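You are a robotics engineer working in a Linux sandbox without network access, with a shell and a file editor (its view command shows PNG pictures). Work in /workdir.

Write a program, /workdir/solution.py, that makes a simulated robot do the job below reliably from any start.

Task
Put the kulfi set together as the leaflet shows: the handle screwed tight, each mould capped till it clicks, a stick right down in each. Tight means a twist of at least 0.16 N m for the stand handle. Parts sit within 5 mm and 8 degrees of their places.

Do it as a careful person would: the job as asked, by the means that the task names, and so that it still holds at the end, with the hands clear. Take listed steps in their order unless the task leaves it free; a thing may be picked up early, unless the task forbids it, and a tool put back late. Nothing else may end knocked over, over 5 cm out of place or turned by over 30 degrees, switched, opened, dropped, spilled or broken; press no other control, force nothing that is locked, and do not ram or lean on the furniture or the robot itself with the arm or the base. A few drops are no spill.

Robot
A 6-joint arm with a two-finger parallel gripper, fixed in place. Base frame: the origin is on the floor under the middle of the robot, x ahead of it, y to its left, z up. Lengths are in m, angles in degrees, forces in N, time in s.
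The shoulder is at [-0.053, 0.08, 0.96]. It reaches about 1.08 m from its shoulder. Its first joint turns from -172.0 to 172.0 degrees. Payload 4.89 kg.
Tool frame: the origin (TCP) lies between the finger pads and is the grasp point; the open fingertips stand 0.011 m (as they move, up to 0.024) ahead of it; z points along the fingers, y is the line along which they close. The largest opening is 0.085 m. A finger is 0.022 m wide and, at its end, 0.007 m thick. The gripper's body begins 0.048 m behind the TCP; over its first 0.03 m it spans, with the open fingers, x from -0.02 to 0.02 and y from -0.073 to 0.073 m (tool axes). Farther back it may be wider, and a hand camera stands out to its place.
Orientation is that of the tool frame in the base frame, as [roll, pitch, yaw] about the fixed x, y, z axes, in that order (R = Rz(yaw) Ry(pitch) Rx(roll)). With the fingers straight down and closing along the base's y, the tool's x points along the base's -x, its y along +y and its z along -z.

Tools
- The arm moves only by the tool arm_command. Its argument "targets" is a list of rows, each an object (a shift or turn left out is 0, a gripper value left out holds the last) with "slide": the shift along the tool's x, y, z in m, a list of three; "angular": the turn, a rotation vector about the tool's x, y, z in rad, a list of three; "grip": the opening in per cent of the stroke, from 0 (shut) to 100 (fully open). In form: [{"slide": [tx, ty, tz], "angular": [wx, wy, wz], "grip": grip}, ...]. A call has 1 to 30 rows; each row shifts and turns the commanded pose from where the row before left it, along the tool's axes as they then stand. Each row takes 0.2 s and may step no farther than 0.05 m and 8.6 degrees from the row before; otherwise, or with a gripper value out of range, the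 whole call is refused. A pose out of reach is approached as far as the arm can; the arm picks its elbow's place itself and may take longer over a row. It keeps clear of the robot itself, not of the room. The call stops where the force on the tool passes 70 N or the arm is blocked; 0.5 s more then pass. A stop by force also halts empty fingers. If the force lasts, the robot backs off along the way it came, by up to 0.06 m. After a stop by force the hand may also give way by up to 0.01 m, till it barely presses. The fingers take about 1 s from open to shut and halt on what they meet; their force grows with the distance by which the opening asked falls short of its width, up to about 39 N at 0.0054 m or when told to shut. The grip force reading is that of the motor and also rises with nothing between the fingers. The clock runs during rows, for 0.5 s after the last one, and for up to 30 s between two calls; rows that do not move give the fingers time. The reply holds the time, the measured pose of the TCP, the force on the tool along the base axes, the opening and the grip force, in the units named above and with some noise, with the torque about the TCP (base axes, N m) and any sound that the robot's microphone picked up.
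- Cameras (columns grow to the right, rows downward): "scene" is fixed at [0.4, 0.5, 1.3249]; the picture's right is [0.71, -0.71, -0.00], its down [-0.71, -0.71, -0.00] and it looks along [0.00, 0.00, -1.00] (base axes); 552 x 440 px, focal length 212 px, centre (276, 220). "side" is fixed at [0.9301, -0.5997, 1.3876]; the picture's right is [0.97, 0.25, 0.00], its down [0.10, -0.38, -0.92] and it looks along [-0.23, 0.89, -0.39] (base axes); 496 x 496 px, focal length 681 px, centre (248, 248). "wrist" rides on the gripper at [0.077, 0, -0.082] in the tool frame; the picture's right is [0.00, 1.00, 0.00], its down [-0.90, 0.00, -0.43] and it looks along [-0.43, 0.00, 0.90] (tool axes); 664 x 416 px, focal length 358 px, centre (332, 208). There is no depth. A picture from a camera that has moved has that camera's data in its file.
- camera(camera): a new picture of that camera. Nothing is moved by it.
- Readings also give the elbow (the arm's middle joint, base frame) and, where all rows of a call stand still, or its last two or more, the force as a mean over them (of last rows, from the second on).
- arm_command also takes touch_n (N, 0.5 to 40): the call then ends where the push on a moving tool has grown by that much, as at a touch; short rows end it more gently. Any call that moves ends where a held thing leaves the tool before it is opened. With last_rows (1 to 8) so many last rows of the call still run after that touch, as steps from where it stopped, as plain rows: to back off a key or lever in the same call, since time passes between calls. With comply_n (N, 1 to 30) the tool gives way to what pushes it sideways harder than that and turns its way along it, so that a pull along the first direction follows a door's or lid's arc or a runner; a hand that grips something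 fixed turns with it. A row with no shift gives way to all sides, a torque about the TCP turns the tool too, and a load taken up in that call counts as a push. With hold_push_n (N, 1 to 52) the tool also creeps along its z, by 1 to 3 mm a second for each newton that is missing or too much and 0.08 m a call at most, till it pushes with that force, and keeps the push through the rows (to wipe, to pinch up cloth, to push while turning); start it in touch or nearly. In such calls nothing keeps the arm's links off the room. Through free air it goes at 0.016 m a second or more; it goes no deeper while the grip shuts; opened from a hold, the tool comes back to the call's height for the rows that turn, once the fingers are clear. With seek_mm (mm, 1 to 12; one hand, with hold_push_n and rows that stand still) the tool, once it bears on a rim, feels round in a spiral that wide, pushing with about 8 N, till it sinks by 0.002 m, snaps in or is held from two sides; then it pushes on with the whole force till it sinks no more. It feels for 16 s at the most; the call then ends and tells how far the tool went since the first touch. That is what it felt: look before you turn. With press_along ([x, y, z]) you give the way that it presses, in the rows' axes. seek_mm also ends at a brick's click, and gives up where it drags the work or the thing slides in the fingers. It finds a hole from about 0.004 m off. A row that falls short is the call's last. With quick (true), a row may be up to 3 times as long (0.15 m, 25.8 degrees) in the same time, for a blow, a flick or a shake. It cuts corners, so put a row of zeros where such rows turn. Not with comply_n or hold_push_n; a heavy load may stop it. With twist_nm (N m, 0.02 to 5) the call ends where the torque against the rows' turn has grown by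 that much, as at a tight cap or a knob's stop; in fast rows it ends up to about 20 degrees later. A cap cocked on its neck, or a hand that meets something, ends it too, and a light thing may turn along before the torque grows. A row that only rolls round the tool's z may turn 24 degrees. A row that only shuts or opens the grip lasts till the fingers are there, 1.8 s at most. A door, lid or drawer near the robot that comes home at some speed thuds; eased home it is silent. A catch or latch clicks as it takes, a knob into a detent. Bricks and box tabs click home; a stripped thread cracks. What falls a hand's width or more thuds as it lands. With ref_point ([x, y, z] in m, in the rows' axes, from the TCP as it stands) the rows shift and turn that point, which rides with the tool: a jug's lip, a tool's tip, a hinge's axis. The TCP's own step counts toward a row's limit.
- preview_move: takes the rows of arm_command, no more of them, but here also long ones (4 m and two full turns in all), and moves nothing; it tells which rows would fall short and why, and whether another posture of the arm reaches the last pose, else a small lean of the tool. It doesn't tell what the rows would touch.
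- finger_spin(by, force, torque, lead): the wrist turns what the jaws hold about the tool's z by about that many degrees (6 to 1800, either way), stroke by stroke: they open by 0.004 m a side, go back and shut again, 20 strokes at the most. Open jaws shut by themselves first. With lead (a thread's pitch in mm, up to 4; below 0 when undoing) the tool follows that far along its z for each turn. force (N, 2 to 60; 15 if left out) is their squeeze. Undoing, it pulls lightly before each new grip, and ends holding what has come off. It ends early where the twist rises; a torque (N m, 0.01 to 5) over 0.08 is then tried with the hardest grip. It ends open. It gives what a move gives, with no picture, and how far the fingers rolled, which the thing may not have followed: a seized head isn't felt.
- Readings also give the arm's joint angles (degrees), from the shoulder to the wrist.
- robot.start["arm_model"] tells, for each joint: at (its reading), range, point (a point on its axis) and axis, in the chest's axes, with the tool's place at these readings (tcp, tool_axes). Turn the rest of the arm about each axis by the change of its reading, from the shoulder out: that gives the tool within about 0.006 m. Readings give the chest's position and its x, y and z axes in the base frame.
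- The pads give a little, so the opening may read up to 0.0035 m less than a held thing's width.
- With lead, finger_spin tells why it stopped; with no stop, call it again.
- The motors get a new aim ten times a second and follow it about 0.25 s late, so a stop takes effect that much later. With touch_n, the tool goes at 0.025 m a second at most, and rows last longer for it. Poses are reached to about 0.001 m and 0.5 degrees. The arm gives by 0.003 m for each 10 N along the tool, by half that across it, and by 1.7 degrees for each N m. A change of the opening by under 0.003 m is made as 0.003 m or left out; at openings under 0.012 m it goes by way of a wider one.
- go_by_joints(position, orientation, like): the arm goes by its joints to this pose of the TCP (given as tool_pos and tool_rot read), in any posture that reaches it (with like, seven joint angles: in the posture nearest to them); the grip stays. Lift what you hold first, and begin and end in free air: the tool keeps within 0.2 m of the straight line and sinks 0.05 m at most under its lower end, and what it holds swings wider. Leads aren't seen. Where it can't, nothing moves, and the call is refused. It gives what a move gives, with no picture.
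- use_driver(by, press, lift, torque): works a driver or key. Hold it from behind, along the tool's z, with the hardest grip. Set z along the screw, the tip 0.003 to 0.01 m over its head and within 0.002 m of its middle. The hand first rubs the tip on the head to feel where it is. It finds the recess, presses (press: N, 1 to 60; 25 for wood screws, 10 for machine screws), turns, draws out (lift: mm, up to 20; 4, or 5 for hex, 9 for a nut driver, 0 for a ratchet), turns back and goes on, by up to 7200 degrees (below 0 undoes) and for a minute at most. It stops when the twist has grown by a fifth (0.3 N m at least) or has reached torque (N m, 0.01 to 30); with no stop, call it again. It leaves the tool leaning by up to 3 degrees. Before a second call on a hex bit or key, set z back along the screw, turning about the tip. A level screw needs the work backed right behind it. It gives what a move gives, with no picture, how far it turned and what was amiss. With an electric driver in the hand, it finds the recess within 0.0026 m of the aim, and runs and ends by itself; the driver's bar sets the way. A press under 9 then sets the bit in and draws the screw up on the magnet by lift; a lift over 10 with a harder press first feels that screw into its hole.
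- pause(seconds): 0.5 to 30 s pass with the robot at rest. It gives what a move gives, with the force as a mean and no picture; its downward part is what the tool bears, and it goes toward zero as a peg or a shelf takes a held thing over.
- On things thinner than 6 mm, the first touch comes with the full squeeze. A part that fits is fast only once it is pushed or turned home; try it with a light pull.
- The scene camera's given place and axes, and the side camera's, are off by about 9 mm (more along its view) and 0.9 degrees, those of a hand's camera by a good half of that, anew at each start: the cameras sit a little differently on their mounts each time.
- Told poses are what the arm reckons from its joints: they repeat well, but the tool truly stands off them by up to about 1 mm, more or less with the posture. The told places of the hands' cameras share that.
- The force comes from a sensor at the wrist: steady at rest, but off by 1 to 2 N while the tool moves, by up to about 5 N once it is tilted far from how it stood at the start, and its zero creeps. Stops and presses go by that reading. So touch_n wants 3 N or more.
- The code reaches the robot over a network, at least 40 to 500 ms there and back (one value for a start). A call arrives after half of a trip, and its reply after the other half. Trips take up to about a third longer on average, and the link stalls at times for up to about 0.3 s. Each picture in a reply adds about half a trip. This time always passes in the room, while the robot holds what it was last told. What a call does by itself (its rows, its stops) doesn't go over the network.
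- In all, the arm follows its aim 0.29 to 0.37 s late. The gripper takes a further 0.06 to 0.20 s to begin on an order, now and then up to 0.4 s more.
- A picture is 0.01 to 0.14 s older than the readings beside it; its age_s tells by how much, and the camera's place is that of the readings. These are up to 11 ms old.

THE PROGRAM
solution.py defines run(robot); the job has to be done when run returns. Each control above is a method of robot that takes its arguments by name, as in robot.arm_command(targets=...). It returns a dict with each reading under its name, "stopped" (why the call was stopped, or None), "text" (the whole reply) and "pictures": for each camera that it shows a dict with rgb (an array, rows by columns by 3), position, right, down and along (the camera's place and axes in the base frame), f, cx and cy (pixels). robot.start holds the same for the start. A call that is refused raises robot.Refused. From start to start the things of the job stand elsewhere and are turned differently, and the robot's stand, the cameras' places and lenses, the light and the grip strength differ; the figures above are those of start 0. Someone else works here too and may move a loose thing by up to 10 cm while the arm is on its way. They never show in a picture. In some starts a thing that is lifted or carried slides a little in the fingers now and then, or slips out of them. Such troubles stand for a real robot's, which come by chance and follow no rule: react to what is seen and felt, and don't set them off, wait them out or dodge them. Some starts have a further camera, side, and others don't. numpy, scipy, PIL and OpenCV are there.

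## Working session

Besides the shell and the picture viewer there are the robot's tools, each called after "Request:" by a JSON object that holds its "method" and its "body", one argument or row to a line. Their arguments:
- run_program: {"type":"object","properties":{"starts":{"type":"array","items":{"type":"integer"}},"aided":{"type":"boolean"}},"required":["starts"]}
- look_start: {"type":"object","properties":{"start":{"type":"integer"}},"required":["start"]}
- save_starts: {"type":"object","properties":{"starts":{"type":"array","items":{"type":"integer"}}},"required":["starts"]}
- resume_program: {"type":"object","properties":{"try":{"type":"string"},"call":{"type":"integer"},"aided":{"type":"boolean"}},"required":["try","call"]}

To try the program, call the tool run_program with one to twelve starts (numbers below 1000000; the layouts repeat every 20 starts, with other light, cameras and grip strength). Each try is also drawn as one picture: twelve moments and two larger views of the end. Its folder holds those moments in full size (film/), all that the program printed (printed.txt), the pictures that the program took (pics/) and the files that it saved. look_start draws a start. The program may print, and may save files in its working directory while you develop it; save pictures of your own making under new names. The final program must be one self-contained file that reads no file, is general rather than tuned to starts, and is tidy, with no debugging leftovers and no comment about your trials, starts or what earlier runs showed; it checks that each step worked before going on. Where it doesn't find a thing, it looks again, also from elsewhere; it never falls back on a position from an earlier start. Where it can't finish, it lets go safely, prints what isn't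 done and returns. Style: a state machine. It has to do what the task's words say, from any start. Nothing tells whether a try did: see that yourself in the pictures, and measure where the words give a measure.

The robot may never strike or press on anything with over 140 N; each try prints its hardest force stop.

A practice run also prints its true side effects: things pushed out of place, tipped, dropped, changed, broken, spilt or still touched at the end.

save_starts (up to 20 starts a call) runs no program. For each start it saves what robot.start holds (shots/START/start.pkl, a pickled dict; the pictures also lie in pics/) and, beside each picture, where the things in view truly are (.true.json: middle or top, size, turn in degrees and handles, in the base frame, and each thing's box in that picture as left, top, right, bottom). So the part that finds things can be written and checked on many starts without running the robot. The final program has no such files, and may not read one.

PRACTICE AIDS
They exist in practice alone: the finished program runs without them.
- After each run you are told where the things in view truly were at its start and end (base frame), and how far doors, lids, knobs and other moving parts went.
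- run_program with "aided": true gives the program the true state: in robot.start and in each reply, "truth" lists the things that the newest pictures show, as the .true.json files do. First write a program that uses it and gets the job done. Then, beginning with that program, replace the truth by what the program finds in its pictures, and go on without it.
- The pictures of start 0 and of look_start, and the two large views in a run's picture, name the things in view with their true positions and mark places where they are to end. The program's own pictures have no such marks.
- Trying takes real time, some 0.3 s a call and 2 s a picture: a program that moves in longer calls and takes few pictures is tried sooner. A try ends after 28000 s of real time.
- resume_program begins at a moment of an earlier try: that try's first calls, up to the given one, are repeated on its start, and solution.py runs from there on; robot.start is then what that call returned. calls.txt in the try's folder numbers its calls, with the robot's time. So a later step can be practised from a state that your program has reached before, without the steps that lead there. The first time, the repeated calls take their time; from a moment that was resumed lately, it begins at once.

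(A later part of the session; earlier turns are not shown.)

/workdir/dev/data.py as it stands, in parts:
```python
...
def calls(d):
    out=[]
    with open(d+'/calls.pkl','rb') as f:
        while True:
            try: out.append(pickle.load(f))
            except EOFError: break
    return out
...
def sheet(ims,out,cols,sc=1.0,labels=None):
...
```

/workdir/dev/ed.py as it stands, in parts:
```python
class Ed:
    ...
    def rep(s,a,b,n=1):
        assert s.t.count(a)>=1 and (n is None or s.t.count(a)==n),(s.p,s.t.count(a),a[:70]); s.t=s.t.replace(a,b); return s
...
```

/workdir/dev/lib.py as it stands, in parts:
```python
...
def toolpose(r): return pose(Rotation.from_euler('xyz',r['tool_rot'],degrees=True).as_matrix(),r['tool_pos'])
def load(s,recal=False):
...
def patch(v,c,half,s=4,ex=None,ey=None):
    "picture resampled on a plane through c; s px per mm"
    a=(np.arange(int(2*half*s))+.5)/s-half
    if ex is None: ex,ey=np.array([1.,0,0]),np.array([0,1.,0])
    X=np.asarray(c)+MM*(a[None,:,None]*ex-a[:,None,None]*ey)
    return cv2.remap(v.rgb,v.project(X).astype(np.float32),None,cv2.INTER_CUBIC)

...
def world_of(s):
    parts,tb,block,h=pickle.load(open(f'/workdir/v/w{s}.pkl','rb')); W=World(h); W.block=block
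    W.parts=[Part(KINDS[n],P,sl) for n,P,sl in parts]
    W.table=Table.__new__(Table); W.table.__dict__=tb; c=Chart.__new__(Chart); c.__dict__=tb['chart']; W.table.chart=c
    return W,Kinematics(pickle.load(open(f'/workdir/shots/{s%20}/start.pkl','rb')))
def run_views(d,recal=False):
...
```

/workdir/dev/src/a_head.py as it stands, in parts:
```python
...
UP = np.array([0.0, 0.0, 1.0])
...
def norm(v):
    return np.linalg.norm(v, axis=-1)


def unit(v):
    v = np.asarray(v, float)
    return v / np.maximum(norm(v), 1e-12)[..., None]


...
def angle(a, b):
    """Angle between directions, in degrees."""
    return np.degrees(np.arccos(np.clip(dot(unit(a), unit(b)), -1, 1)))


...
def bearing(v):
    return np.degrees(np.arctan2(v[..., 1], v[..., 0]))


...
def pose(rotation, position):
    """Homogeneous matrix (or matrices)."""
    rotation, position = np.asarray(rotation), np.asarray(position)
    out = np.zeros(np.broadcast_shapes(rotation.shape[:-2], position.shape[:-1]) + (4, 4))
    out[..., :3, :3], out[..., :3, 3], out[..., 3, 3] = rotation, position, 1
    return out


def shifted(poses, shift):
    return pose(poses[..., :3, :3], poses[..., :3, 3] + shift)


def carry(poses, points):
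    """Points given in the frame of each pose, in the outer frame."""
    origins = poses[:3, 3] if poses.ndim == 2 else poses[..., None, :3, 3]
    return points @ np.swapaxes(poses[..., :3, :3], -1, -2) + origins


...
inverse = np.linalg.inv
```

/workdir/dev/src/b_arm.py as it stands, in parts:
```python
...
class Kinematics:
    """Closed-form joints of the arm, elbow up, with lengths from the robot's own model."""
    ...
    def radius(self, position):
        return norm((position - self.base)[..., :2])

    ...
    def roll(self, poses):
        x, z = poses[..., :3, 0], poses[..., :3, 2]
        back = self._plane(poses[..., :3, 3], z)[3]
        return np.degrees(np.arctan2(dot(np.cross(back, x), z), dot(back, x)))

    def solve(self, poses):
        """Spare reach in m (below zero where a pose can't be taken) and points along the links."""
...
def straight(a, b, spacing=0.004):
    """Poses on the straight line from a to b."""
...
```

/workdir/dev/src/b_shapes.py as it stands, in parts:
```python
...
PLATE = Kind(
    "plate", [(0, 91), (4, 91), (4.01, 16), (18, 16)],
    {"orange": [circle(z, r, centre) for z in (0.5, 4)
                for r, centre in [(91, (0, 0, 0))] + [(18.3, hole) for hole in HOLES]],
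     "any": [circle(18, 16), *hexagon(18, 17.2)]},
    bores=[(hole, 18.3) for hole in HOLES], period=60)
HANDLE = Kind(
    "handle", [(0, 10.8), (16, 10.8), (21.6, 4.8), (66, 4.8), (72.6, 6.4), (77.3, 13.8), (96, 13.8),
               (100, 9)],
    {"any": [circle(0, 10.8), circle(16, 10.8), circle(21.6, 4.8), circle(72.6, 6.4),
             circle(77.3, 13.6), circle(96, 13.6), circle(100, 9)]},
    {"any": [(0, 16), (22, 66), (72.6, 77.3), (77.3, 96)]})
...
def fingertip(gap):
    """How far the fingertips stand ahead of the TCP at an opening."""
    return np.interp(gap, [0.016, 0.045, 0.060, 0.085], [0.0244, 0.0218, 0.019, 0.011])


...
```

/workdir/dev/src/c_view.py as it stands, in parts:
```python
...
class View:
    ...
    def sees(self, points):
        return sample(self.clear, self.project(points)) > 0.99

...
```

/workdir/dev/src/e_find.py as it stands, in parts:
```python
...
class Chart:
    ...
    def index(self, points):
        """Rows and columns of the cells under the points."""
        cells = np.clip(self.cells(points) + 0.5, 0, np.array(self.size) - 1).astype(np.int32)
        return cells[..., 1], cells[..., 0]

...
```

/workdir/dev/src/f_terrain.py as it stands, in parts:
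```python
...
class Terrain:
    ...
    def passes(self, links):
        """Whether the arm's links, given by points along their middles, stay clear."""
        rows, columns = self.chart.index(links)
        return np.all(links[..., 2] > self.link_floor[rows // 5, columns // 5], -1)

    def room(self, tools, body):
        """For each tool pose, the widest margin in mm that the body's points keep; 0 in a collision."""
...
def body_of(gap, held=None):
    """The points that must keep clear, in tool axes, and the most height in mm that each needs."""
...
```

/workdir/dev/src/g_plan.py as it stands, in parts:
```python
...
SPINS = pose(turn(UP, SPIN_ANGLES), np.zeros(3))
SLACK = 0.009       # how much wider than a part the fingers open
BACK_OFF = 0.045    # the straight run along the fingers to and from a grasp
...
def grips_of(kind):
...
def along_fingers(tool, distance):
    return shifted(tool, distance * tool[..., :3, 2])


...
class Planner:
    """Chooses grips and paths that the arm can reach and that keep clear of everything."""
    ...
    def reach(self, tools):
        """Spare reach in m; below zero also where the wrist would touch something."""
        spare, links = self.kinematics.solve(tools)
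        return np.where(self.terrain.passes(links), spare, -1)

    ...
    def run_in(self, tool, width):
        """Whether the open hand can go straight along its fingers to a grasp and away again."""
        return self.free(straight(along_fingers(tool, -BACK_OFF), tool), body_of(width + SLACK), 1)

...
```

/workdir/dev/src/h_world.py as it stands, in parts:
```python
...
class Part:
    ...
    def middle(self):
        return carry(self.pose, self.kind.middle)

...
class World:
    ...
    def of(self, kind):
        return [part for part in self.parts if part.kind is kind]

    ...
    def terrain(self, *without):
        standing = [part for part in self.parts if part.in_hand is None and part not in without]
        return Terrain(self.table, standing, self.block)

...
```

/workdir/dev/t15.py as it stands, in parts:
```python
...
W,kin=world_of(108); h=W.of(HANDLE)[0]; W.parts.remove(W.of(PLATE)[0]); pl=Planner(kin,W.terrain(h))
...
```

```bash
cd /workdir/dev; python brief.py 012; cat data.py; sed -n '/^17[0-9] /,/^200 /p' ../runs/012_start122/log.txt | cut -c1-220 | head -70
```

```text
== 012_start122
0 SURVEY h0.7597 [stand 1:25] pl4/5 [plate 1:25] [handle 1:14@82] [mould 6:24,23,22,20,20,20] [cap 6:17,16,14,13,12,12] [stick 6:21,21,18,16,15,15]
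46 DRAW_IN st64 st61 st61/4
64 PLATE pl68 c2.7 s0 w32 p30 t21>30 pl73 pl63 H65 st51 L0.3 pl73
86 HANDLE ha51/4 c2.4 s0 w28 p50 t32>50 ha43 ha44 H51 pl69 L-0.5 ha55
108 TIGHTEN ha60 ha57 pl70 ha57/3 <sunk 0.005113361116544701 True>
122 MOULD c2.7 s3 w42 p35 t35>35 mo70 mo63 H69 pl64 L0.6 mo76
139 MOULD c2.8 s0 w42 p5 t5>5 mo82 mo74 H74 pl65 L0.1 mo74
155 MOULD c2.8 s4 w42 p5 t5>5 mo83 mo79 H77 pl64 L0.4 mo81
171 MOULD c3.1 s1 w42 p5 t5>5 mo81 mo74 H77 pl54 L0.0 mo83
187 MOULD c3.6 s2 w42 p15 t15>15 mo12/4 <SETBACK the mould is not where it was>
191 RECOVER [mould 1:12@84,3]
199 MOULD mo52 c3.8 s5 w42 p35 t49>35 mo42 mo44 H67 pl62 L0.4 mo75
221 MOULD c3.6 s2 w42 p15 t15>15 mo80 mo65 H79 pl49 L0.5 mo72
236 CAP c2.1 s2 w16 p10 t11>10 ca71 ca67 H63 mo68 L1.0 snap28 ca57
258 CAP c1.7 s3 w16 p10 t11>10 ca70 ca67 H64 mo69 L5.8 snap1 L-0.5 ca57
276 CAP ca66 c1.1 s1 w16 p5 t12>5 ca65 ca61 H65 mo65 L1.8 snap17 ca60
300 CAP c0.8 s4 w16 p0 t2>0 ca69 ca67 H47 mo78 L0.9 snap16 ca61
319 CAP c0.8 s0 w16 p0 t1>0 ca69 ca68 H60 mo74 L1.1 snap20 ca60
338 CAP c0.8 s5 w16 p0 t2>0 ca72 ca65 H61 mo76 L0.9 snap18 ca67
356 STICK c1.8 s2 w7 p20 t20>20 st53 st53 H79 ca60 L0.1 st59/2
373 STICK c1.8 s3 w7 p20 t20>20 st55 st55 H76 ca57 L-0.5 st59
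388 STICK c1.4 s1 w7 p15 t15>15 st52 st56 H68 ca59 L-0.7 st59
405 STICK c0.8 s4 w7 p5 t5>5 st48 st49 H71 ca59 L-0.2 st63
421 STICK c0.9 s0 w7 p5 t5>5 st72 st72 H70 ca60 L-0.4 st70
437 STICK c0.8 s5 w7 p0 t0>0 st56 st58 H76 ca60 L-0.5 st65
452 CHECK
import pickle,glob,os,numpy as np,cv2
from PIL import Image, ImageDraw
def calls(d):
    out=[]
    with open(d+'/calls.pkl','rb') as f:
        while True:
            try: out.append(pickle.load(f))
            except EOFError: break
    return out
def pics(d,C=None):
    P=[]; last=None
    for n,(name,kw,r,tag) in enumerate(C or calls(d)):
        if 'tool_pos' in r: last=r
        if name=='camera':
            p=dict(r['picture']); p['rgb']=cv2.imdecode(p['rgb'],cv2.IMREAD_COLOR); p['tag']=tag; p['n']=n; p['truth']=r.get('truth'); p['arm']=last; P.append(p)
    return P
def sheet(ims,out,cols,sc=1.0,labels=None):
    ims=[Image.fromarray(i) if isinstance(i,np.ndarray) else i for i in ims]
    if sc!=1: ims=[i.resize((int(i.width*sc),int(i.height*sc)),Image.LANCZOS) for i in ims]
    w=max(i.width for i in ims); h=max(i.height for i in ims)
    W=Image.new('RGB',(w*cols,h*((len(ims)+cols-1)//cols)))
    for k,i in enumerate(ims):
        i=i.convert('RGB')
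        if labels: ImageDraw.Draw(i).text((3,3),str(labels[k]),fill=(255,255,0),font_size=14,stroke_width=1,stroke_fill=(0,0,0))
        W.paste(i,((k%cols)*w,(k//cols)*h))
    W.save(out)
if __name__=='__main__':
    import sys
    P=pics(sys.argv[1]); P=[p for p in P if any(p['tag'].startswith(t) for t in sys.argv[4].split(','))] if len(sys.argv)>4 else P
    sheet([p['rgb'] for p in P],'/workdir/v/s.png',int(sys.argv[2]),float(sys.argv[3]),[f"{p['n']} {p['tag']}" for p in P])
170 arm_command 4  [0.4145, 0.7722, 0.8942] j6 33.5 F [0.4, -0.2, 0.1] Mz -0.01 g 0.0512 0.0 t 426.4  
171 camera 
   # refit mould 4 1 0.8060643912861871 [ 0.324 -0.577  0.252] [ 0.031 -0.08   0.   ]
   # STATE MOULD
   # way mould [0.74  0.436 0.805] cost 3.0991810136043974 slot 1 width 0.042 pitch 4.999999999999919 tilts [4.834365994027333, 4.999999999999919]
172 arm_command 3  [0.4146, 0.7721, 0.9545] j6 33.5 F [0.9, 0.2, 0.0] Mz -0.03 g 0.0512 0.0 t 429.0  
173 arm_command 13  [0.7368, 0.4347, 0.9539] j6 -1.0 F [0.6, 0.9, 0.1] Mz -0.01 g 0.0512 0.0 t 432.5  
174 arm_command 3  [0.7364, 0.435, 0.8938] j6 -1.0 F [0.3, -0.3, 1.0] Mz 0.02 g 0.0512 0.0 t 434.0  
175 camera 
   # refit mould None 1 0.8124224996918965 [0.195 0.286 0.202] [ 0.145 -0.398 -0.001]
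176 arm_command 10 {'touch_n': 4} [0.7401, 0.4366, 0.8503] j6 -0.9 F [0.6, 1.3, 0.2] Mz 0.0 g 0.0512 0.0 t 437.3  
   # reached mould [0.789 0.392 0.411]
177 camera 
   # refit mould None 1 0.7376369532928287 [-0.427 -0.138  0.088] [-0.029  0.309  0.001]
178 arm_command 1  [0.74, 0.4366, 0.8506] j6 -1.0 F [1.0, 1.2, 2.9] Mz 0.0 g 0.0408 35.9 t 440.1  
179 arm_command 3  [0.7398, 0.4363, 0.8698] j6 -0.9 F [1.2, 0.1, -0.8] Mz -0.01 g 0.0408 36.6 t 441.6  
180 arm_command 2  [0.7396, 0.4362, 0.9083] j6 -0.9 F [0.1, 0.8, -0.2] Mz -0.02 g 0.0408 36.3 t 443.0  
181 arm_command 10  [0.5439, 0.7326, 0.9083] j6 30.8 F [0.3, 0.0, 0.6] Mz 0.0 g 0.0408 36.1 t 445.9  
182 camera 
   # held mould 0.7694579368600127 0.7699146128401972 [-0.081  0.222 -0.194] [ 0.06   0.164 -0.111]
   # refit plate 0 1 0.5381138742987629 [ 0.043 -0.128  0.063] [ 0.017 -0.025 -0.019]
183 arm_command 2  [0.5442, 0.7323, 0.8947] j6 30.8 F [1.0, 1.0, 0.0] Mz 0.01 g 0.0408 36.2 t 447.8  
184 arm_command 12 {'touch_n': 5.0} [0.5443, 0.7323, 0.8492] j6 30.8 F [1.6, 0.9, 0.8] Mz 0.01 g 0.0408 36.4 t 450.9 stopped in row 12: the force on the tool changed by as much as was asked; the commanded pose now lies o
   # lowered mould (0, 0) 5.0 True [0.34  0.262 0.02 ]
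185 arm_command 1  [0.5443, 0.7322, 0.8492] j6 30.8 F [1.3, 0.5, 0.0] Mz 0.0 g 0.0515 0.1 t 452.4  
186 arm_command 4  [0.5403, 0.7316, 0.894] j6 31.0 F [1.2, 0.4, -0.7] Mz -0.01 g 0.0515 0.1 t 454.1  
187 camera 
   # refit mould 1 1 0.832220753833528 [-0.021  0.186  0.064] [ 0.012 -0.087 -0.   ]
   # STATE MOULD
   # way mould [0.689 0.386 0.805] cost 3.584350569013953 slot 2 width 0.042 pitch 15.000000000000018 tilts [15.18412936233006, 15.000000000000018]
188 arm_command 2  [0.5408, 0.7309, 0.924] j6 30.9 F [1.1, 1.7, -0.2] Mz -0.02 g 0.0515 0.1 t 456.3  
189 arm_command 11  [0.6763, 0.3802, 0.9241] j6 -3.3 F [2.1, 2.0, 0.0] Mz -0.02 g 0.0515 0.1 t 459.4  
190 arm_command 3  [0.6762, 0.3804, 0.893] j6 -3.2 F [1.0, 1.1, 1.1] Mz -0.01 g 0.0515 0.1 t 460.9  
191 camera 
   # refit mould None 1 0.12076259848053522 [-0.973  3.473  0.027] [-0.418 -0.188  0.001]
   # SETBACK the mould is not where it was
   # STATE RECOVER
192 arm_command 4  [0.6762, 0.3801, 1.0061] j6 -3.2 F [1.2, 1.2, 0.0] Mz -0.02 g 0.0515 0.1 t 463.1  
193 arm_command 10  [0.6897, 0.3642, 1.0066] j6 -71.8 F [0.7, 0.8, -0.6] Mz 0.0 g 0.0515 0.0 t 466.0  
194 camera 
195 arm_command 10  [0.6681, 0.3787, 1.0066] j6 0.0 F [1.0, 0.3, -0.3] Mz -0.01 g 0.0515 0.0 t 469.4  
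196 camera 
197 arm_command 10  [0.6743, 0.4024, 1.0056] j6 71.7 F [0.6, 0.0, 0.2] Mz 0.0 g 0.0515 0.2 t 472.8  
198 arm_command 2  [0.6743, 0.4023, 1.0057] j6 71.6 F [0.9, 0.3, 0.2] Mz -0.01 g 0.0515 0.0 t 474.1  
199 camera 
   # refit plate 0 3 None [0. 0. 0.] [0. 0. 0.]
   # refit mould None 3 0.695309173673104 [ 0.198  0.283 -0.168] [-0.06  -0.223 -0.001]
   # refit cap None 3 0.6722166490247687 [-0.362  0.264 -0.506] [-0.508  1.071 -0.019]
   # refit cap None 3 0.6089547580730583 [-0.306  0.752 -0.626] [-0.118  1.146  0.023]
   # refit cap None 3 0.6252525705273219 [-0.35   0.761 -0.661] [ 0.438  0.974 -0.034]
   # refit cap None 3 0.7134889207625242 [-0.386  0.314 -0.012] [ 0.052  0.627 -0.023]
   # refit cap None 3 0.6079746914476308 [-0.176  0.844 -0.561] [-0.028  0.868 -0.005]
   # refit cap None 3 0.6804976795508926 [ 0.08   0.975 -0.687] [ 4.875 -4.716  0.026]
   # refit stick None 3 None [0. 0. 0.] [0. 0. 0.]
   # refit stick None 3 None [0. 0. 0.] [0. 0. 0.]
   # refit stick None 3 None [0. 0. 0.] [0. 0. 0.]
   # refit stick None 3 None [0. 0. 0.] [0. 0. 0.]
   # refit stick None 3 None [0. 0. 0.] [0. 0. 0.]
   # refit stick None 3 None [0. 0. 0.] [0. 0. 0.]
   # refit mould 2 3 None [0. 0. 0.] [0. 0. 0.]
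   # refit mould 5 3 None [0. 0. 0.] [0. 0. 0.]
   # search mould 1 [(0.12, 84, array([0.7  , 0.445, 0.785])), (0.03, 1, array([0.587, 0.556, 0.791]))]
   # STATE MOULD
200 arm_command 3  [0.7027, 0.4425, 1.0063] j6 59.7 F [0.3, 0.6, 0.3] Mz 0.0 g 0.0515 0.1 t 478.3  
```

```bash
cd /workdir/dev; cat > t18.py <<'E'
from lib import *
V,h,C=run_views('012')
for n,(name,kw,r,tag) in enumerate(C):
    if 'truth' in r and (n<48 or 120<n<222) and name in('camera','start'):
        m=[np.round(t['centre'],3).tolist() for t in r['truth'] if t['name']=='kulfi mould']
        if n in(0,) or n>100 or n%8==0: print(n,m)
ns=[n for n in V if 140<=n<=200]
print(ns)
sheet([V[n].rgb for n in ns if n in (143,159,175,177,191,194,196,199)],'/workdir/v/s.png',3,0.7,[n for n in ns if n in (143,159,175,177,191,194,196,199)])
E
python t18.py
```

```text
0 [[0.614, 0.416, 0.805], [0.689, 0.489, 0.805], [0.741, 0.54, 0.805], [0.689, 0.386, 0.805], [0.741, 0.436, 0.805], [0.833, 0.489, 0.805]]
40 [[0.614, 0.416, 0.805], [0.689, 0.489, 0.805], [0.741, 0.54, 0.805], [0.689, 0.386, 0.805], [0.741, 0.436, 0.805], [0.833, 0.489, 0.805]]
122 [[0.614, 0.416, 0.805], [0.689, 0.489, 0.805], [0.741, 0.54, 0.805], [0.689, 0.386, 0.805], [0.741, 0.436, 0.805], [0.833, 0.489, 0.805]]
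126 [[0.614, 0.416, 0.805], [0.689, 0.489, 0.805], [0.741, 0.54, 0.805], [0.689, 0.386, 0.805], [0.741, 0.436, 0.805], [0.833, 0.489, 0.805]]
128 [[0.614, 0.416, 0.805], [0.689, 0.489, 0.805], [0.741, 0.54, 0.805], [0.689, 0.386, 0.805], [0.741, 0.436, 0.805], [0.833, 0.489, 0.805]]
134 [[0.614, 0.416, 0.805], [0.469, 0.818, 0.863], [0.741, 0.54, 0.805], [0.689, 0.386, 0.805], [0.741, 0.436, 0.805], [0.833, 0.489, 0.805]]
139 [[0.614, 0.416, 0.805], [0.47, 0.817, 0.804], [0.741, 0.54, 0.805], [0.689, 0.386, 0.805], [0.741, 0.436, 0.805], [0.833, 0.489, 0.805]]
143 [[0.614, 0.416, 0.805], [0.47, 0.817, 0.804], [0.741, 0.54, 0.805], [0.689, 0.386, 0.805], [0.741, 0.436, 0.805], [0.833, 0.489, 0.805]]
145 [[0.614, 0.416, 0.805], [0.47, 0.817, 0.804], [0.741, 0.54, 0.805], [0.689, 0.386, 0.805], [0.741, 0.436, 0.805], [0.833, 0.489, 0.805]]
150 [[0.614, 0.416, 0.805], [0.47, 0.817, 0.804], [0.495, 0.689, 0.863], [0.689, 0.386, 0.805], [0.741, 0.436, 0.805], [0.833, 0.489, 0.805]]
155 [[0.614, 0.416, 0.805], [0.47, 0.817, 0.804], [0.495, 0.689, 0.804], [0.689, 0.386, 0.805], [0.741, 0.436, 0.805], [0.833, 0.489, 0.805]]
158 [[0.614, 0.416, 0.805], [0.47, 0.817, 0.804], [0.495, 0.689, 0.804], [0.689, 0.386, 0.805], [0.741, 0.436, 0.805], [0.833, 0.489, 0.805]]
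160 [[0.614, 0.416, 0.805], [0.47, 0.817, 0.804], [0.495, 0.689, 0.804], [0.689, 0.386, 0.805], [0.741, 0.436, 0.805], [0.833, 0.489, 0.805]]
166 [[0.42, 0.775, 0.863], [0.47, 0.817, 0.804], [0.495, 0.689, 0.804], [0.689, 0.386, 0.805], [0.741, 0.436, 0.805], [0.833, 0.489, 0.805]]
171 [[0.42, 0.774, 0.804], [0.47, 0.817, 0.804], [0.495, 0.689, 0.804], [0.689, 0.386, 0.805], [0.741, 0.436, 0.805], [0.833, 0.489, 0.805]]
175 [[0.42, 0.774, 0.804], [0.47, 0.817, 0.804], [0.495, 0.689, 0.804], [0.689, 0.386, 0.805], [0.741, 0.436, 0.805], [0.833, 0.489, 0.805]]
177 [[0.42, 0.774, 0.804], [0.47, 0.817, 0.804], [0.495, 0.689, 0.804], [0.689, 0.386, 0.805], [0.741, 0.436, 0.805], [0.833, 0.489, 0.805]]
182 [[0.42, 0.774, 0.804], [0.47, 0.817, 0.804], [0.495, 0.689, 0.804], [0.689, 0.386, 0.805], [0.545, 0.733, 0.863], [0.833, 0.489, 0.805]]
187 [[0.42, 0.774, 0.804], [0.47, 0.817, 0.804], [0.495, 0.689, 0.804], [0.689, 0.386, 0.805], [0.545, 0.732, 0.804], [0.833, 0.489, 0.805]]
191 [[0.42, 0.774, 0.804], [0.47, 0.817, 0.804], [0.495, 0.689, 0.804], [0.7, 0.454, 0.806], [0.545, 0.732, 0.804], [0.833, 0.489, 0.805]]
194 [[0.42, 0.774, 0.804], [0.47, 0.817, 0.804], [0.495, 0.689, 0.804], [0.7, 0.445, 0.785], [0.545, 0.732, 0.804], [0.833, 0.489, 0.805]]
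196 [[0.42, 0.774, 0.804], [0.47, 0.817, 0.804], [0.495, 0.689, 0.804], [0.7, 0.445, 0.785], [0.545, 0.732, 0.804], [0.833, 0.489, 0.805]]
199 [[0.42, 0.774, 0.804], [0.47, 0.817, 0.804], [0.495, 0.689, 0.804], [0.7, 0.445, 0.785], [0.545, 0.732, 0.804], [0.833, 0.489, 0.805]]
202 [[0.42, 0.774, 0.804], [0.47, 0.817, 0.804], [0.495, 0.689, 0.804], [0.7, 0.445, 0.785], [0.545, 0.732, 0.804], [0.833, 0.489, 0.805]]
205 [[0.42, 0.774, 0.804], [0.47, 0.817, 0.804], [0.495, 0.689, 0.804], [0.7, 0.445, 0.785], [0.545, 0.732, 0.804], [0.833, 0.489, 0.805]]
208 [[0.42, 0.774, 0.804], [0.47, 0.817, 0.804], [0.495, 0.689, 0.804], [0.7, 0.445, 0.785], [0.545, 0.732, 0.804], [0.833, 0.489, 0.805]]
210 [[0.42, 0.774, 0.804], [0.47, 0.817, 0.804], [0.495, 0.689, 0.804], [0.7, 0.445, 0.785], [0.545, 0.732, 0.804], [0.833, 0.489, 0.805]]
216 [[0.42, 0.774, 0.804], [0.47, 0.817, 0.804], [0.495, 0.689, 0.804], [0.431, 0.711, 0.863], [0.545, 0.732, 0.804], [0.833, 0.489, 0.805]]
221 [[0.42, 0.774, 0.804], [0.47, 0.817, 0.804], [0.495, 0.689, 0.804], [0.432, 0.71, 0.804], [0.545, 0.732, 0.804], [0.833, 0.489, 0.805]]
[143, 145, 150, 155, 158, 160, 166, 171, 175, 177, 182, 187, 191, 194, 196, 199]
```

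View /workdir/v/s.png

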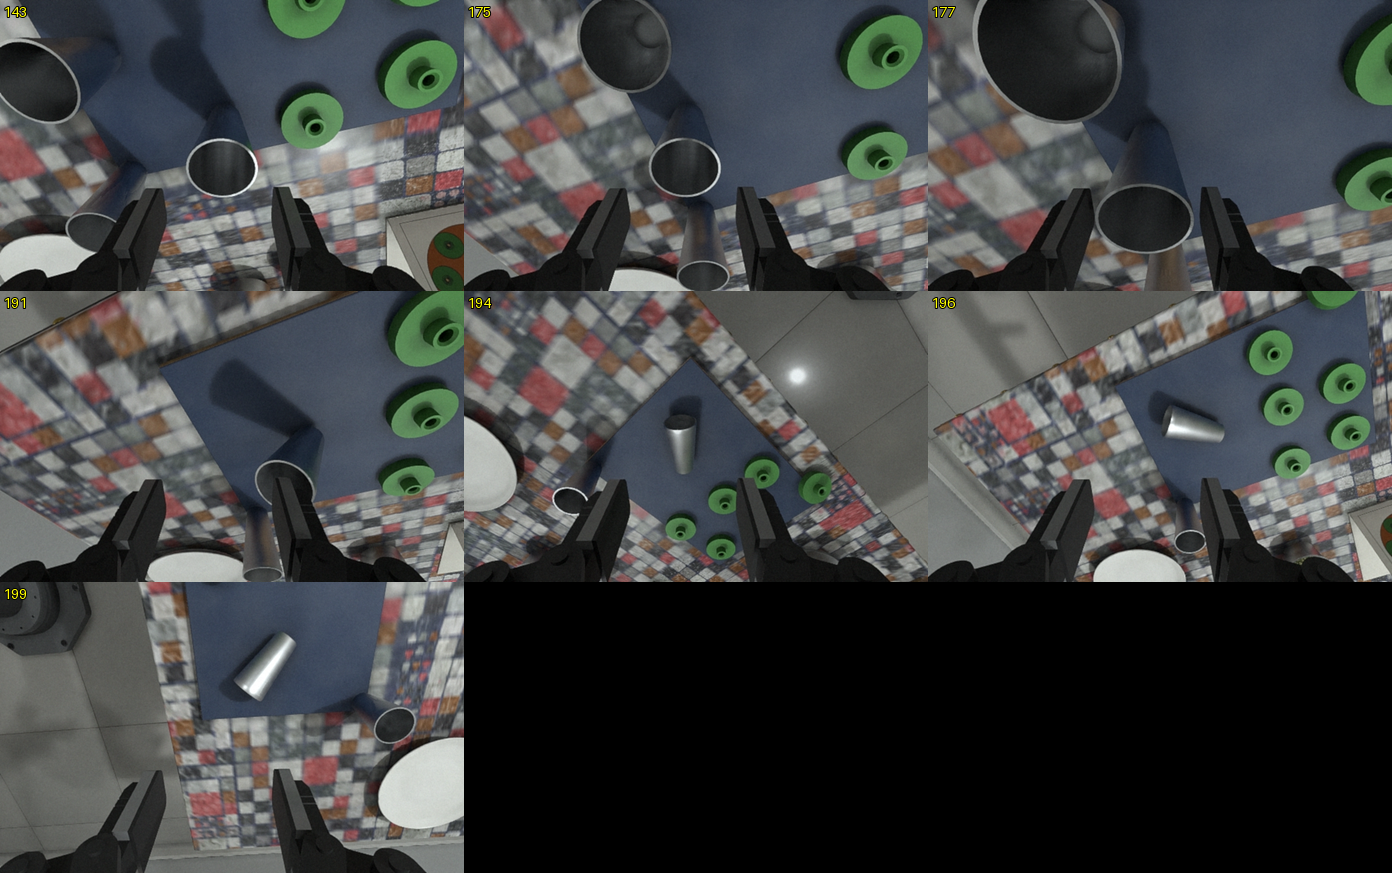

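```bash
cd /workdir/dev; cat t13.py; echo ------; cat t14.py; echo -----; cat t15.py; cat t12.py; ls ../shots/8 ../shots/8/pics
```

```text
from lib import *
class Fake:
    Refused=KeyError
for s in eval(sys.argv[1]):
    W,kin=world_of(s); st=W.anchor; r=kin.radius(st.middle)
    rb=Fake(); rb.start=pickle.load(open(f'/workdir/shots/{s%20}/start.pkl','rb')); J=Job(rb); J.world=J.hand.world=W
    W.table.strange[:]&=kin.radius(np.dstack([*np.meshgrid(*(W.table.chart.low[k]+.002*np.arange(W.table.chart.size[k]) for k in (0,1))),W.table.bare*0.]))>r-0.02
    if r>0.87: st.pose=shifted(st.pose,-(r-0.86)*kin.outward(st.middle))
    out=[f"{s} r{r:.2f}"]; t=time.time()
    for kind in SEATS:
        worst=None
        for n in range(12):
            if not W.loose(kind) or not W.open_slots(kind): break
            parts=sorted(W.loose(kind),key=lambda p:(p.pose[2,2]>.9,norm(p.middle-st.middle)))
            for part in parts:
                w=J.choose(part)
                if w: break
            else: out.append(f"{kind.name} NONE r{kin.radius(part.middle):.2f} d{wrap(bearing(part.pose[:3,2])-bearing(part.middle-kin.base)):.0f}"); part.slot=W.open_slots(kind)[0]; part.pose=W.goal(kind,part.slot); continue
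            a=part.pose@w.tool; b=w.end@w.tool
            d=(w.cost,f"{kind.name} c{w.cost:.1f} {'STAGE%d'%angle(w.end[:3,2],UP) if w.slot is None else ''} w{w.grip.width*1000:.0f} p{angle(w.tool[:3,2],-UP):.0f} t{angle(a[:3,2],-UP):.0f}>{angle(b[:3,2],-UP):.0f} s{abs(a[2,1]):.2f}")
            if part.pose[2,2]<.5 or w.slot is None: out.append(d[1])
            elif worst is None or d>worst: worst=d
            part.slot=w.slot; part.pose=w.end
            if kind is HANDLE and w.slot==0: J.from_above(part,0.079,HANDLE.width,(0,))
        if worst and worst[0]>4: out.append(worst[1])
    print(' | '.join(out),f"{time.time()-t:.0f}s",flush=True)
------
from lib import *
for s in (108,113,101,105,114):
    W,kin=world_of(s); h=W.of(HANDLE)[0]; W.parts.remove(W.of(PLATE)[0]); pl=Planner(kin,W.terrain(h))
    G=grips_of(HANDLE); tools=h.pose@SPINS@np.stack([g.tool for g in G])[:,None]
    spare=pl.reach(tools); sp2=pl.reach(shifted(tools,0.04*UP))
    tilt=angle(tools[...,:3,2],-UP); slope=abs(tools[...,2,1])
    R=np.zeros_like(spare)
    for k,g in enumerate(G):
        u=(tilt[k]<85)&(slope[k]<0.8); R[k,u]=pl.terrain.room(tools[k][u],body_of(g.width+SLACK))
    print(s,h.middle,'r',kin.radius(h.middle),'room ok',(R>0).sum(),'both',((R>0)&(spare>0)).sum(), 'with lift',((R>0)&(sp2>0.004)&(spare>0.004)).sum())
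    idx=sorted(np.argwhere(R>0).tolist(),key=lambda i:-min(spare[tuple(i)],0.02)-R[tuple(i)]*1e-3)[:6]
    for k,j in idx: g=G[k]; print(f"   w{g.width*1000:.0f} z{(g.tool[2,3])*1000:.0f} p{angle(g.tool[:3,2],-UP):.0f} tilt{tilt[k,j]:.0f} slope{slope[k,j]:.2f} spare{spare[k,j]*1000:.0f} {sp2[k,j]*1000:.0f} room{R[k,j]} roll{kin.roll(tools[k,j]):.0f}")
    if s==108:
        T=W.terrain(); r,c=T.chart.index(h.middle); im=cv2.applyColorMap(np.uint8(np.clip(T.maps[0].astype(int)*2,0,255)),cv2.COLORMAP_TURBO)[r-150:r+150,c-150:c+150,::-1][::-1].copy(); sheet([im],'/workdir/v/s.png',1,2)
-----
from lib import *
W,kin=world_of(108); h=W.of(HANDLE)[0]; W.parts.remove(W.of(PLATE)[0]); pl=Planner(kin,W.terrain(h))
print(h.pose, [p.middle for p in W.of(STICK)])
SP=pose(turn(UP,np.arange(0,360,5.0)),np.zeros(3)); res=[]
for slack in (9,6):
  for height,width in ((2,21.6),(5,21.6),(8,21.6),(32,9.6),(38,9.6),(50,9.6),(58,9.6),(87,27.6),(93,27.6)):
    for depth in (4,6.5,10):
        for pitch in list(range(80,165,5))+list(range(-160,-75,5)):
            sin,cos=abs(np.sin(np.radians(pitch))),abs(np.cos(np.radians(pitch)))
            R=turn([0,1,0],np.array(180.0-pitch)); beyond=(depth-11*cos)/sin
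            g=pose(R,MM*height*UP-(fingertip(MM*width)-MM*beyond)*R[:,2])
            t=h.pose@SP@g; sp=pl.reach(t); u=(sp>0.002)&(angle(t[:,:3,2],-UP)<80)&(abs(t[:,2,1])<.7)
            if u.any():
                r=pl.terrain.room(t[u],body_of(MM*(width+slack)))
                for a,b,c in zip(r,sp[u],t[u]):
                    if a>0: res.append((slack,height,depth,pitch,round(beyond,1),a,round(b*1000),round(angle(c[:3,2],-UP)),round(abs(c[2,1]),2)))
print(len(res))
for sl in (9,6):
    for r in sorted([r for r in res if r[0]==sl],key=lambda r:(-r[5],-r[4]))[:14]: print(*r)
from lib import *
np.set_printoptions(suppress=True,linewidth=250,precision=3)
import builtins
verbose=len(sys.argv)>2
builtins.LOG=(lambda *a:print('   ',*a)) if verbose else (lambda *a:None)
for s in eval(sys.argv[1]):
    V,h,T,M,st=load(s); kin=Kinematics(st); vs=[v for v in V if v.tag.startswith('survey')]
    t=time.time(); W=World(h); chart=Chart.around(np.array([v.on_level(v.centre,h) for v in vs]),0.3)
    W.update(vs,chart); t1=time.time()-t; W.chart_table(vs,chart,kin.base)
    out=[]
    for k in COUNTS:
        L=T[NAMES[k.name]]
        out.append(f"{k.name} {len(W.of(k))} "+','.join(f"{min(norm(p.middle-t["centre"]) for t in L)*1000:.0f}" for p in W.of(k) if k is not CAP))
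    print(s,chart.size,f"{t1:.0f}s {time.time()-t-t1:.0f}s",' | '.join(out),flush=True)
    pickle.dump(([(p.kind.name,p.pose,p.slot) for p in W.parts],W.table.__dict__|{'chart':chart.__dict__},W.block,h),open(f'/workdir/v/w{s}.pkl','wb'))
../shots/8:
pics
start.pkl

../shots/8/pics:
000_scene.json
000_scene.png
000_scene.true.json
000_side.json
000_side.png
000_side.true.json
000_wrist.json
000_wrist.png
000_wrist.true.json
```

```bash
cd /workdir/dev; export OMP_NUM_THREADS=1 OPENBLAS_NUM_THREADS=1; cat > t19.py <<'E'
from lib import *
s=int(sys.argv[1])
V,h,T,M,st=load(s); W,kin=world_of(s); hd=W.of(HANDLE)[0]
print(hd.pose,kin.base,kin.radius(hd.middle),bearing(hd.middle-kin.base))
Tn=W.terrain(); r,c=Tn.chart.index(hd.middle); 
im=cv2.applyColorMap(np.uint8(np.clip(Tn.maps[0].astype(int)*2,0,255)),cv2.COLORMAP_TURBO)[max(r-250,0):r+250,max(c-250,0):c+250,::-1][::-1].copy()
vs=sorted([v for v in V if v.sees(hd.middle[None])[0]],key=lambda v:norm(v.eye-hd.middle))
v=[v for v in vs if v.tag.startswith('survey')][0]
sheet([im,patch(v,hd.middle*[1,1,0]+UP*(h+.01),250,1),vs[0].rgb],'/workdir/v/s.png',3,1)
E
python t19.py 108; python t15.py
```

```text
[[ 0.033 -0.49   0.871  0.263]
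 [ 0.019  0.872  0.49   0.918]
 [-0.999  0.     0.038  0.778]
 [ 0.     0.     0.     1.   ]] [0.06 0.   0.96] 0.9740086760172706 75.35683468086665
[[ 0.033 -0.49   0.871  0.263]
 [ 0.019  0.872  0.49   0.918]
 [-0.999  0.     0.038  0.778]
 [ 0.     0.     0.     1.   ]] [array([0.323, 0.867, 0.829]), array([0.292, 0.89 , 0.829]), array([0.246, 0.825, 0.829]), array([0.269, 0.857, 0.829]), array([0.3  , 0.835, 0.829]), array([0.277, 0.802, 0.83 ])]
117
9 2 4 135 -5.3 4.0 52 49 0.26
9 2 4 -135 -5.3 4.0 52 49 0.26
9 2 4 140 -6.9 4.0 68 53 0.17
9 2 4 -140 -6.9 4.0 57 54 0.26
9 2 4 -140 -6.9 4.0 68 53 0.17
9 5 4 -140 -6.9 4.0 56 54 0.26
9 2 4 -145 -8.7 4.0 69 58 0.17
9 5 4 -145 -8.7 4.0 58 59 0.26
9 5 4 -145 -8.7 4.0 68 58 0.17
9 8 4 -145 -8.7 4.0 57 59 0.26
9 87 10 110 6.6 2.0 3 23 0.09
9 87 6.5 110 2.9 2.0 4 23 0.09
9 87 6.5 -110 2.9 2.0 4 23 0.09
9 87 4 -110 0.3 2.0 5 23 0.09
6 2 4 135 -5.3 4.0 52 49 0.26
6 2 4 -135 -5.3 4.0 52 49 0.26
6 5 4 135 -5.3 4.0 50 49 0.26
6 5 4 -135 -5.3 4.0 50 49 0.26
6 2 4 140 -6.9 4.0 68 53 0.17
6 2 4 -140 -6.9 4.0 57 54 0.26
6 2 4 -140 -6.9 4.0 68 53 0.17
6 5 4 -140 -6.9 4.0 56 54 0.26
6 5 4 -140 -6.9 4.0 66 53 0.17
6 2 4 -145 -8.7 4.0 60 59 0.26
6 2 4 -145 -8.7 4.0 69 58 0.17
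6 5 4 -145 -8.7 4.0 58 59 0.26
6 5 4 -145 -8.7 4.0 68 58 0.17
6 8 4 -145 -8.7 4.0 57 59 0.26
```

View /workdir/v/s.png

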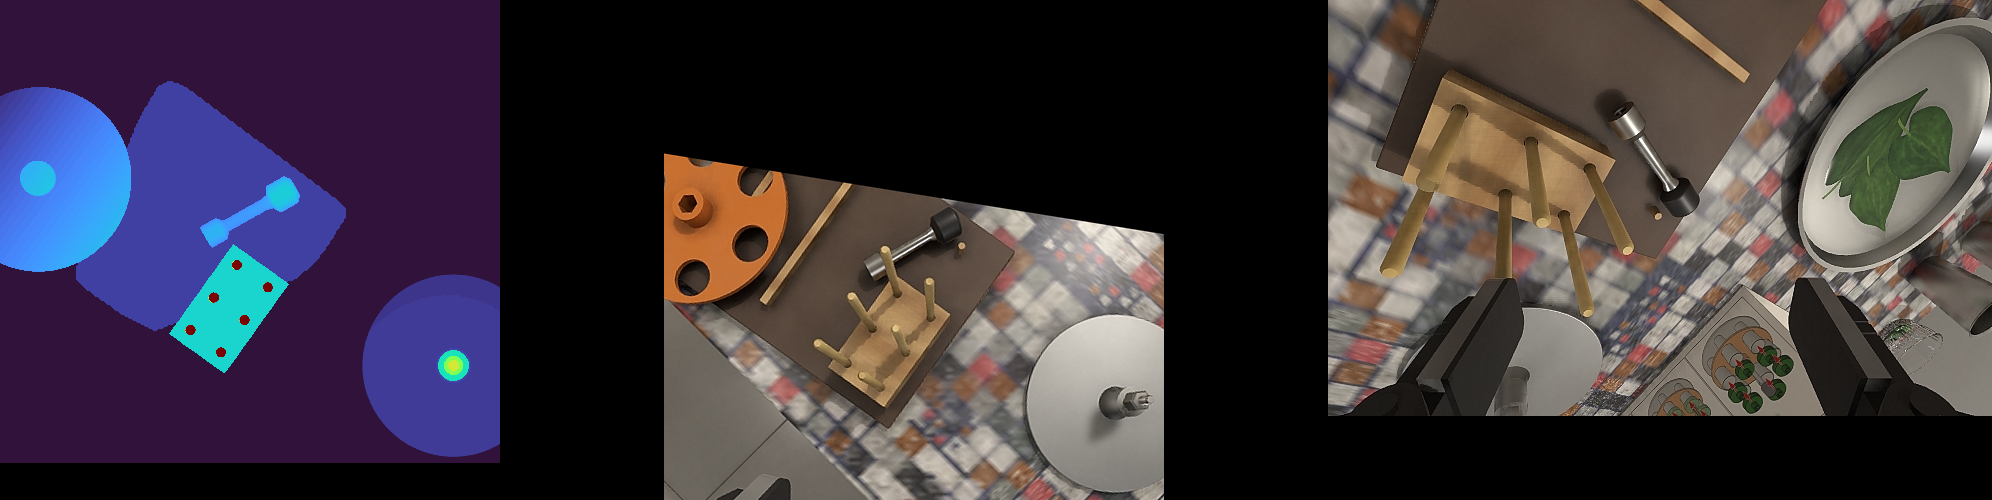

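```bash
cd /workdir/dev; export OMP_NUM_THREADS=1 OPENBLAS_NUM_THREADS=1; grep -n -B6 -A3 leant ../runs/011*/log.txt | cut -c1-250 | head -30; cat > t20.py <<'E'
from lib import *
C=calls(glob.glob('/workdir/runs/011*')[0]); kin=Kinematics(C[0][2])
st=[np.array(t['centre']) for t in C[0][2]['truth'] if t['name']=='bamboo stick']
for n,(name,kw,r,tag) in enumerate(C):
    if 'tool_pos' in r and 60<n<110:
        P=toolpose(r); sp,L=kin.solve(P)
        tops=np.array(st)+0.0625*UP
        d=norm(L[:,None]-tops).min(1)
        if d.min()<0.1:
            i=np.unravel_index(norm(L[:,None]-tops).argmin(),(7,6))
            print(n,[ (k,v) for k,v in r.items() if 'leant' in k],'tilt',angle(P[:3,2],-UP).round(),np.round(d*1000),np.round((tops[i[1]]-L[i[0]])*1000),np.round(1000*carry(inverse(P),tops[i[1]])),np.round(1000*carry(inverse(P),L[2])))
E
python t20.py; python - <<'E'
import pickle
s=pickle.load(open('/workdir/shots/8/start.pkl','rb')); print(s['arm_model'])
E
```

```text
82 [] tilt 70.0 [102.  81.  89. 134. 193. 215. 249.] [  1.  71. -41.] [  81.   55. -213.] [  96.  -28. -242.]
84 [] tilt 71.0 [ 70.  38.  55.  91. 150. 170. 206.] [  9.  25. -27.] [  68.    2. -224.] [  90.  -45. -242.]
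85 [('the wrist leant on something, up to 41 N', '')] tilt 71.0 [ 59.  31.  59.  95. 153. 169. 202.] [  9.  26. -15.] [  57.    3. -228.] [  90.  -44. -242.]
86 [('the wrist leant on something, up to 48 N', '')] tilt 71.0 [ 59.  31.  59.  94. 152. 169. 201.] [  9.  25. -16.] [  57.    2. -228.] [  90.  -44. -242.]
87 [('the wrist leant on something, up to 6 N', '')] tilt 71.0 [103.  66.  55.  92. 152. 179. 220.] [ 23.  47. -18.] [  99.    2. -215.] [  90.  -44. -242.]
{'at': [12.24, -14.38, 0.0, 109.07, 94.78, 89.97, 12.25], 'range': [[-170.0, 170.0], [-95.0, 112.0], [0.0, 0.0], [2.0, 164.0], [-66.0, 273.0], [-170.0, 170.0], [-175.0, 175.0]], 'point': [[0.06, 0.0, 0.0], [0.0307, 0.1349, 0.0], [0.0307, 0.1349, 0.0], [-0.0447, -0.0155, 0.4117], [0.3372, 0.0673, 0.3797], [0.3102, 0.1914, 0.3797], [0.4081, 0.2127, 0.2798]], 'axis': [[0.0, 0.0, 1.0], [-0.212, 0.9773, 0.0], [0.0, 0.0, 0.0], [-0.212, 0.9773, 0.0], [0.212, -0.9773, 0.0], [-0.9773, -0.212, -0.0016], [0.0014, 0.0009, -1.0]], 'slides': [False, False, False, False, False, False, False], 'tcp': [0.4083, 0.2128, 0.1378], 'tool_axes': [[-1.0, 0.0002, -0.0014], [0.0002, 1.0, 0.0009], [0.0014, 0.0009, -1.0]]}
```

```bash
cd /workdir/dev; export OMP_NUM_THREADS=1 OPENBLAS_NUM_THREADS=1; cat ed.py; python - <<'E'
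from ed import Ed
with Ed('arm') as e:
    e.rep('''        links = np.stack([centre, (centre + outer) / 2, outer, (outer + inner) / 2, inner,
                          0.85 * inner + 0.15 * elbow, 0.7 * inner + 0.3 * elbow], -2)''',
'''        links = np.stack([centre + 0.035 * z, centre - 0.015 * (z + back), (centre + outer) / 2,
                          outer + 0.015 * back, (outer + inner) / 2, inner - 0.015 * side,
                          0.88 * inner + 0.12 * elbow, 0.75 * inner + 0.25 * elbow], -2)''')
with Ed('terrain') as e:
    e.rep("LINK = ((35, 78), (55, 66), (70, 45))       # mm","LINK = ((30, 60), (45, 52), (60, 40))       # mm")
with Ed('plan') as e:
    e.rep("min(kind.length + 0.035, most_lift), 0.04)","min(kind.length + 0.035, most_lift), 0.025)")
E
python t13.py '[108]' & python t13.py '[113,105,114]'; wait
```

```text
class Ed:
    def __init__(s,name):
        import glob; s.p=glob.glob(f'/workdir/dev/src/*{name}.py')[0]; s.t=open(s.p).read()
    def rep(s,a,b,n=1):
        assert s.t.count(a)>=1 and (n is None or s.t.count(a)==n),(s.p,s.t.count(a),a[:70]); s.t=s.t.replace(a,b); return s
    def cut(s,a,b,new):
        i=s.t.index(a); j=s.t.index(b,i+1) if b else len(s.t); s.t=s.t[:i]+new+s.t[j:]; return s
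    def __enter__(s): return s
    def __exit__(s,e,*a):
        if e is None: open(s.p,'w').write(s.t)
108 r0.91 | handle NONE r0.97 d-46 | mould c4.1  w42 p10 t10>10 s0.00 23s
113 r0.74 | handle c14.0 STAGE88 w10 p105 t29>17 s0.41 | handle c2.7  w10 p45 t43>45 s0.00 30s
105 r0.81 | handle c6.8  w28 p85 t12>85 s0.21 7s
114 r0.72 | handle c9.7  w10 p80 t19>80 s0.31 30s
```

```bash
cd /workdir/dev; export OMP_NUM_THREADS=1 OPENBLAS_NUM_THREADS=1; cat > t21.py <<'E'
from lib import *
s=int(sys.argv[1])
W,kin=world_of(s); h=W.of(HANDLE)[0]; W.parts.remove(W.of(PLATE)[0]); pl=Planner(kin,W.terrain(h))
G=grips_of(HANDLE); tools=h.pose@SPINS@np.stack([g.tool for g in G])[:,None]
spare,links=kin.solve(tools); ok=pl.terrain.passes(links); sp2=kin.solve(shifted(tools,0.025*UP))[0]
tilt=angle(tools[...,:3,2],-UP); slope=abs(tools[...,2,1])
R=np.zeros_like(spare)
for k,g in enumerate(G):
    u=(tilt[k]<85)&(slope[k]<0.8); R[k,u]=pl.terrain.room(along_fingers(tools[k][u],fingertip(g.width)-fingertip(g.width+SLACK)),body_of(g.width+SLACK))
print(s,'room ok',(R>0).sum(),'both',((R>0)&(spare>0)).sum(), 'links',((R>0)&(spare>0)&ok).sum())
idx=sorted(np.argwhere((R>0)&(spare>-0.01)).tolist(),key=lambda i:-min(spare[tuple(i)],0.02)-R[tuple(i)]*1e-3)[:25]
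for k,j in idx:
    g=G[k]; rr,cc=pl.terrain.chart.index(links[k,j]); cl=(links[k,j,:,2]-pl.terrain.link_floor[rr//5,cc//5]).min()
    print(f"   w{g.width*1000:.0f} z{(g.tool[2,3])*1000:.0f} c{g.cost} p{angle(g.tool[:3,2],-UP):.0f} tilt{tilt[k,j]:.0f} slope{slope[k,j]:.2f} spare{spare[k,j]*1000:.0f} {sp2[k,j]*1000:.0f} room{R[k,j]} roll{kin.roll(tools[k,j]):.0f} link{cl*1000:.0f} runin{pl.run_in(tools[k,j],g.width)}")
E
python t21.py 108
```

```text
108 room ok 902 both 10 links 4
   w10 z29 c4 p135 tilt50 slope0.31 spare19 20 room2.0 roll-149 link-22 runinFalse
   w10 z29 c4 p135 tilt50 slope0.31 spare19 20 room2.0 roll31 link-22 runinFalse
   w10 z30 c4 p130 tilt45 slope0.31 spare10 11 room2.0 roll-145 link-11 runinFalse
   w10 z30 c4 p130 tilt45 slope0.31 spare10 11 room2.0 roll35 link-11 runinFalse
   w28 z81 c1.2 p110 tilt23 slope0.10 spare7 6 room2.0 roll38 link33 runinFalse
   w28 z81 c1.2 p110 tilt23 slope0.10 spare7 6 room1.0 roll-142 link33 runinFalse
   w28 z83 c4 p110 tilt23 slope0.10 spare5 4 room2.0 roll-142 link35 runinFalse
   w28 z83 c4 p110 tilt23 slope0.10 spare5 4 room2.0 roll38 link35 runinFalse
   w10 z29 c4 p135 tilt52 slope0.41 spare5 6 room2.0 roll-150 link-34 runinFalse
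   w10 z29 c4 p135 tilt52 slope0.41 spare5 6 room2.0 roll30 link-34 runinFalse
```

```bash
cd /workdir/dev; export OMP_NUM_THREADS=1 OPENBLAS_NUM_THREADS=1; cat >> t21.py <<'E'
for k,j in idx:
    if ok[k,j]:
        g=G[k]; t=tools[k,j]
        for name,d in (('fingers',-t[:3,2]),('up',UP),('mid',unit(UP-t[:3,2]))):
            p=straight(shifted(t,d*BACK_OFF),t); print(name,np.round(pl.reach(p)*1000),pl.terrain.room(p,body_of(g.width+SLACK)))
E
python t21.py 108 | tail -12
```

```text
fingers [19. 18. 17. 16. 15. 14. 13. 12. 11. 10.  9.  8.  7.] [0. 0. 0. 0. 0. 0. 0. 0. 0. 0. 0. 1. 2.]
up [4. 4. 5. 5. 5. 6. 6. 6. 6. 6. 7. 7. 7.] [4. 4. 4. 4. 2. 2. 2. 2. 2. 2. 2. 2. 2.]
mid [12. 11. 11. 11. 10. 10. 10.  9.  9.  8.  8.  7.  7.] [1. 2. 2. 2. 2. 0. 0. 0. 0. 0. 1. 2. 2.]
fingers [19. 18. 17. 16. 15. 14. 13. 12. 11. 10.  9.  8.  7.] [0. 0. 0. 0. 0. 0. 0. 0. 0. 0. 0. 1. 1.]
up [4. 4. 5. 5. 5. 6. 6. 6. 6. 6. 7. 7. 7.] [4. 4. 4. 4. 2. 2. 2. 2. 2. 2. 2. 2. 1.]
mid [12. 11. 11. 11. 10. 10. 10.  9.  9.  8.  8.  7.  7.] [1. 2. 2. 2. 2. 0. 0. 0. 0. 0. 1. 2. 1.]
fingers [18. 17. 16. 15. 14. 13. 12. 11. 10.  9.  8.  7.  5.] [0. 0. 0. 0. 0. 0. 0. 0. 0. 1. 2. 2. 2.]
up [3. 3. 3. 4. 4. 4. 4. 5. 5. 5. 5. 5. 5.] [8. 8. 4. 4. 4. 4. 4. 4. 2. 2. 2. 2. 2.]
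mid [10. 10. 10.  9.  9.  9.  8.  8.  7.  7.  6.  6.  5.] [2. 4. 4. 2. 2. 2. 1. 1. 2. 2. 2. 2. 2.]
fingers [18. 17. 16. 15. 14. 13. 12. 11. 10.  9.  8.  7.  5.] [0. 0. 0. 0. 0. 0. 0. 0. 0. 1. 2. 2. 2.]
up [3. 3. 3. 4. 4. 4. 4. 5. 5. 5. 5. 5. 5.] [8. 8. 4. 4. 4. 4. 4. 4. 2. 2. 2. 2. 2.]
mid [10. 10. 10.  9.  9.  9.  8.  8.  7.  7.  6.  6.  5.] [2. 4. 4. 2. 2. 2. 1. 1. 2. 2. 2. 2. 2.]
```

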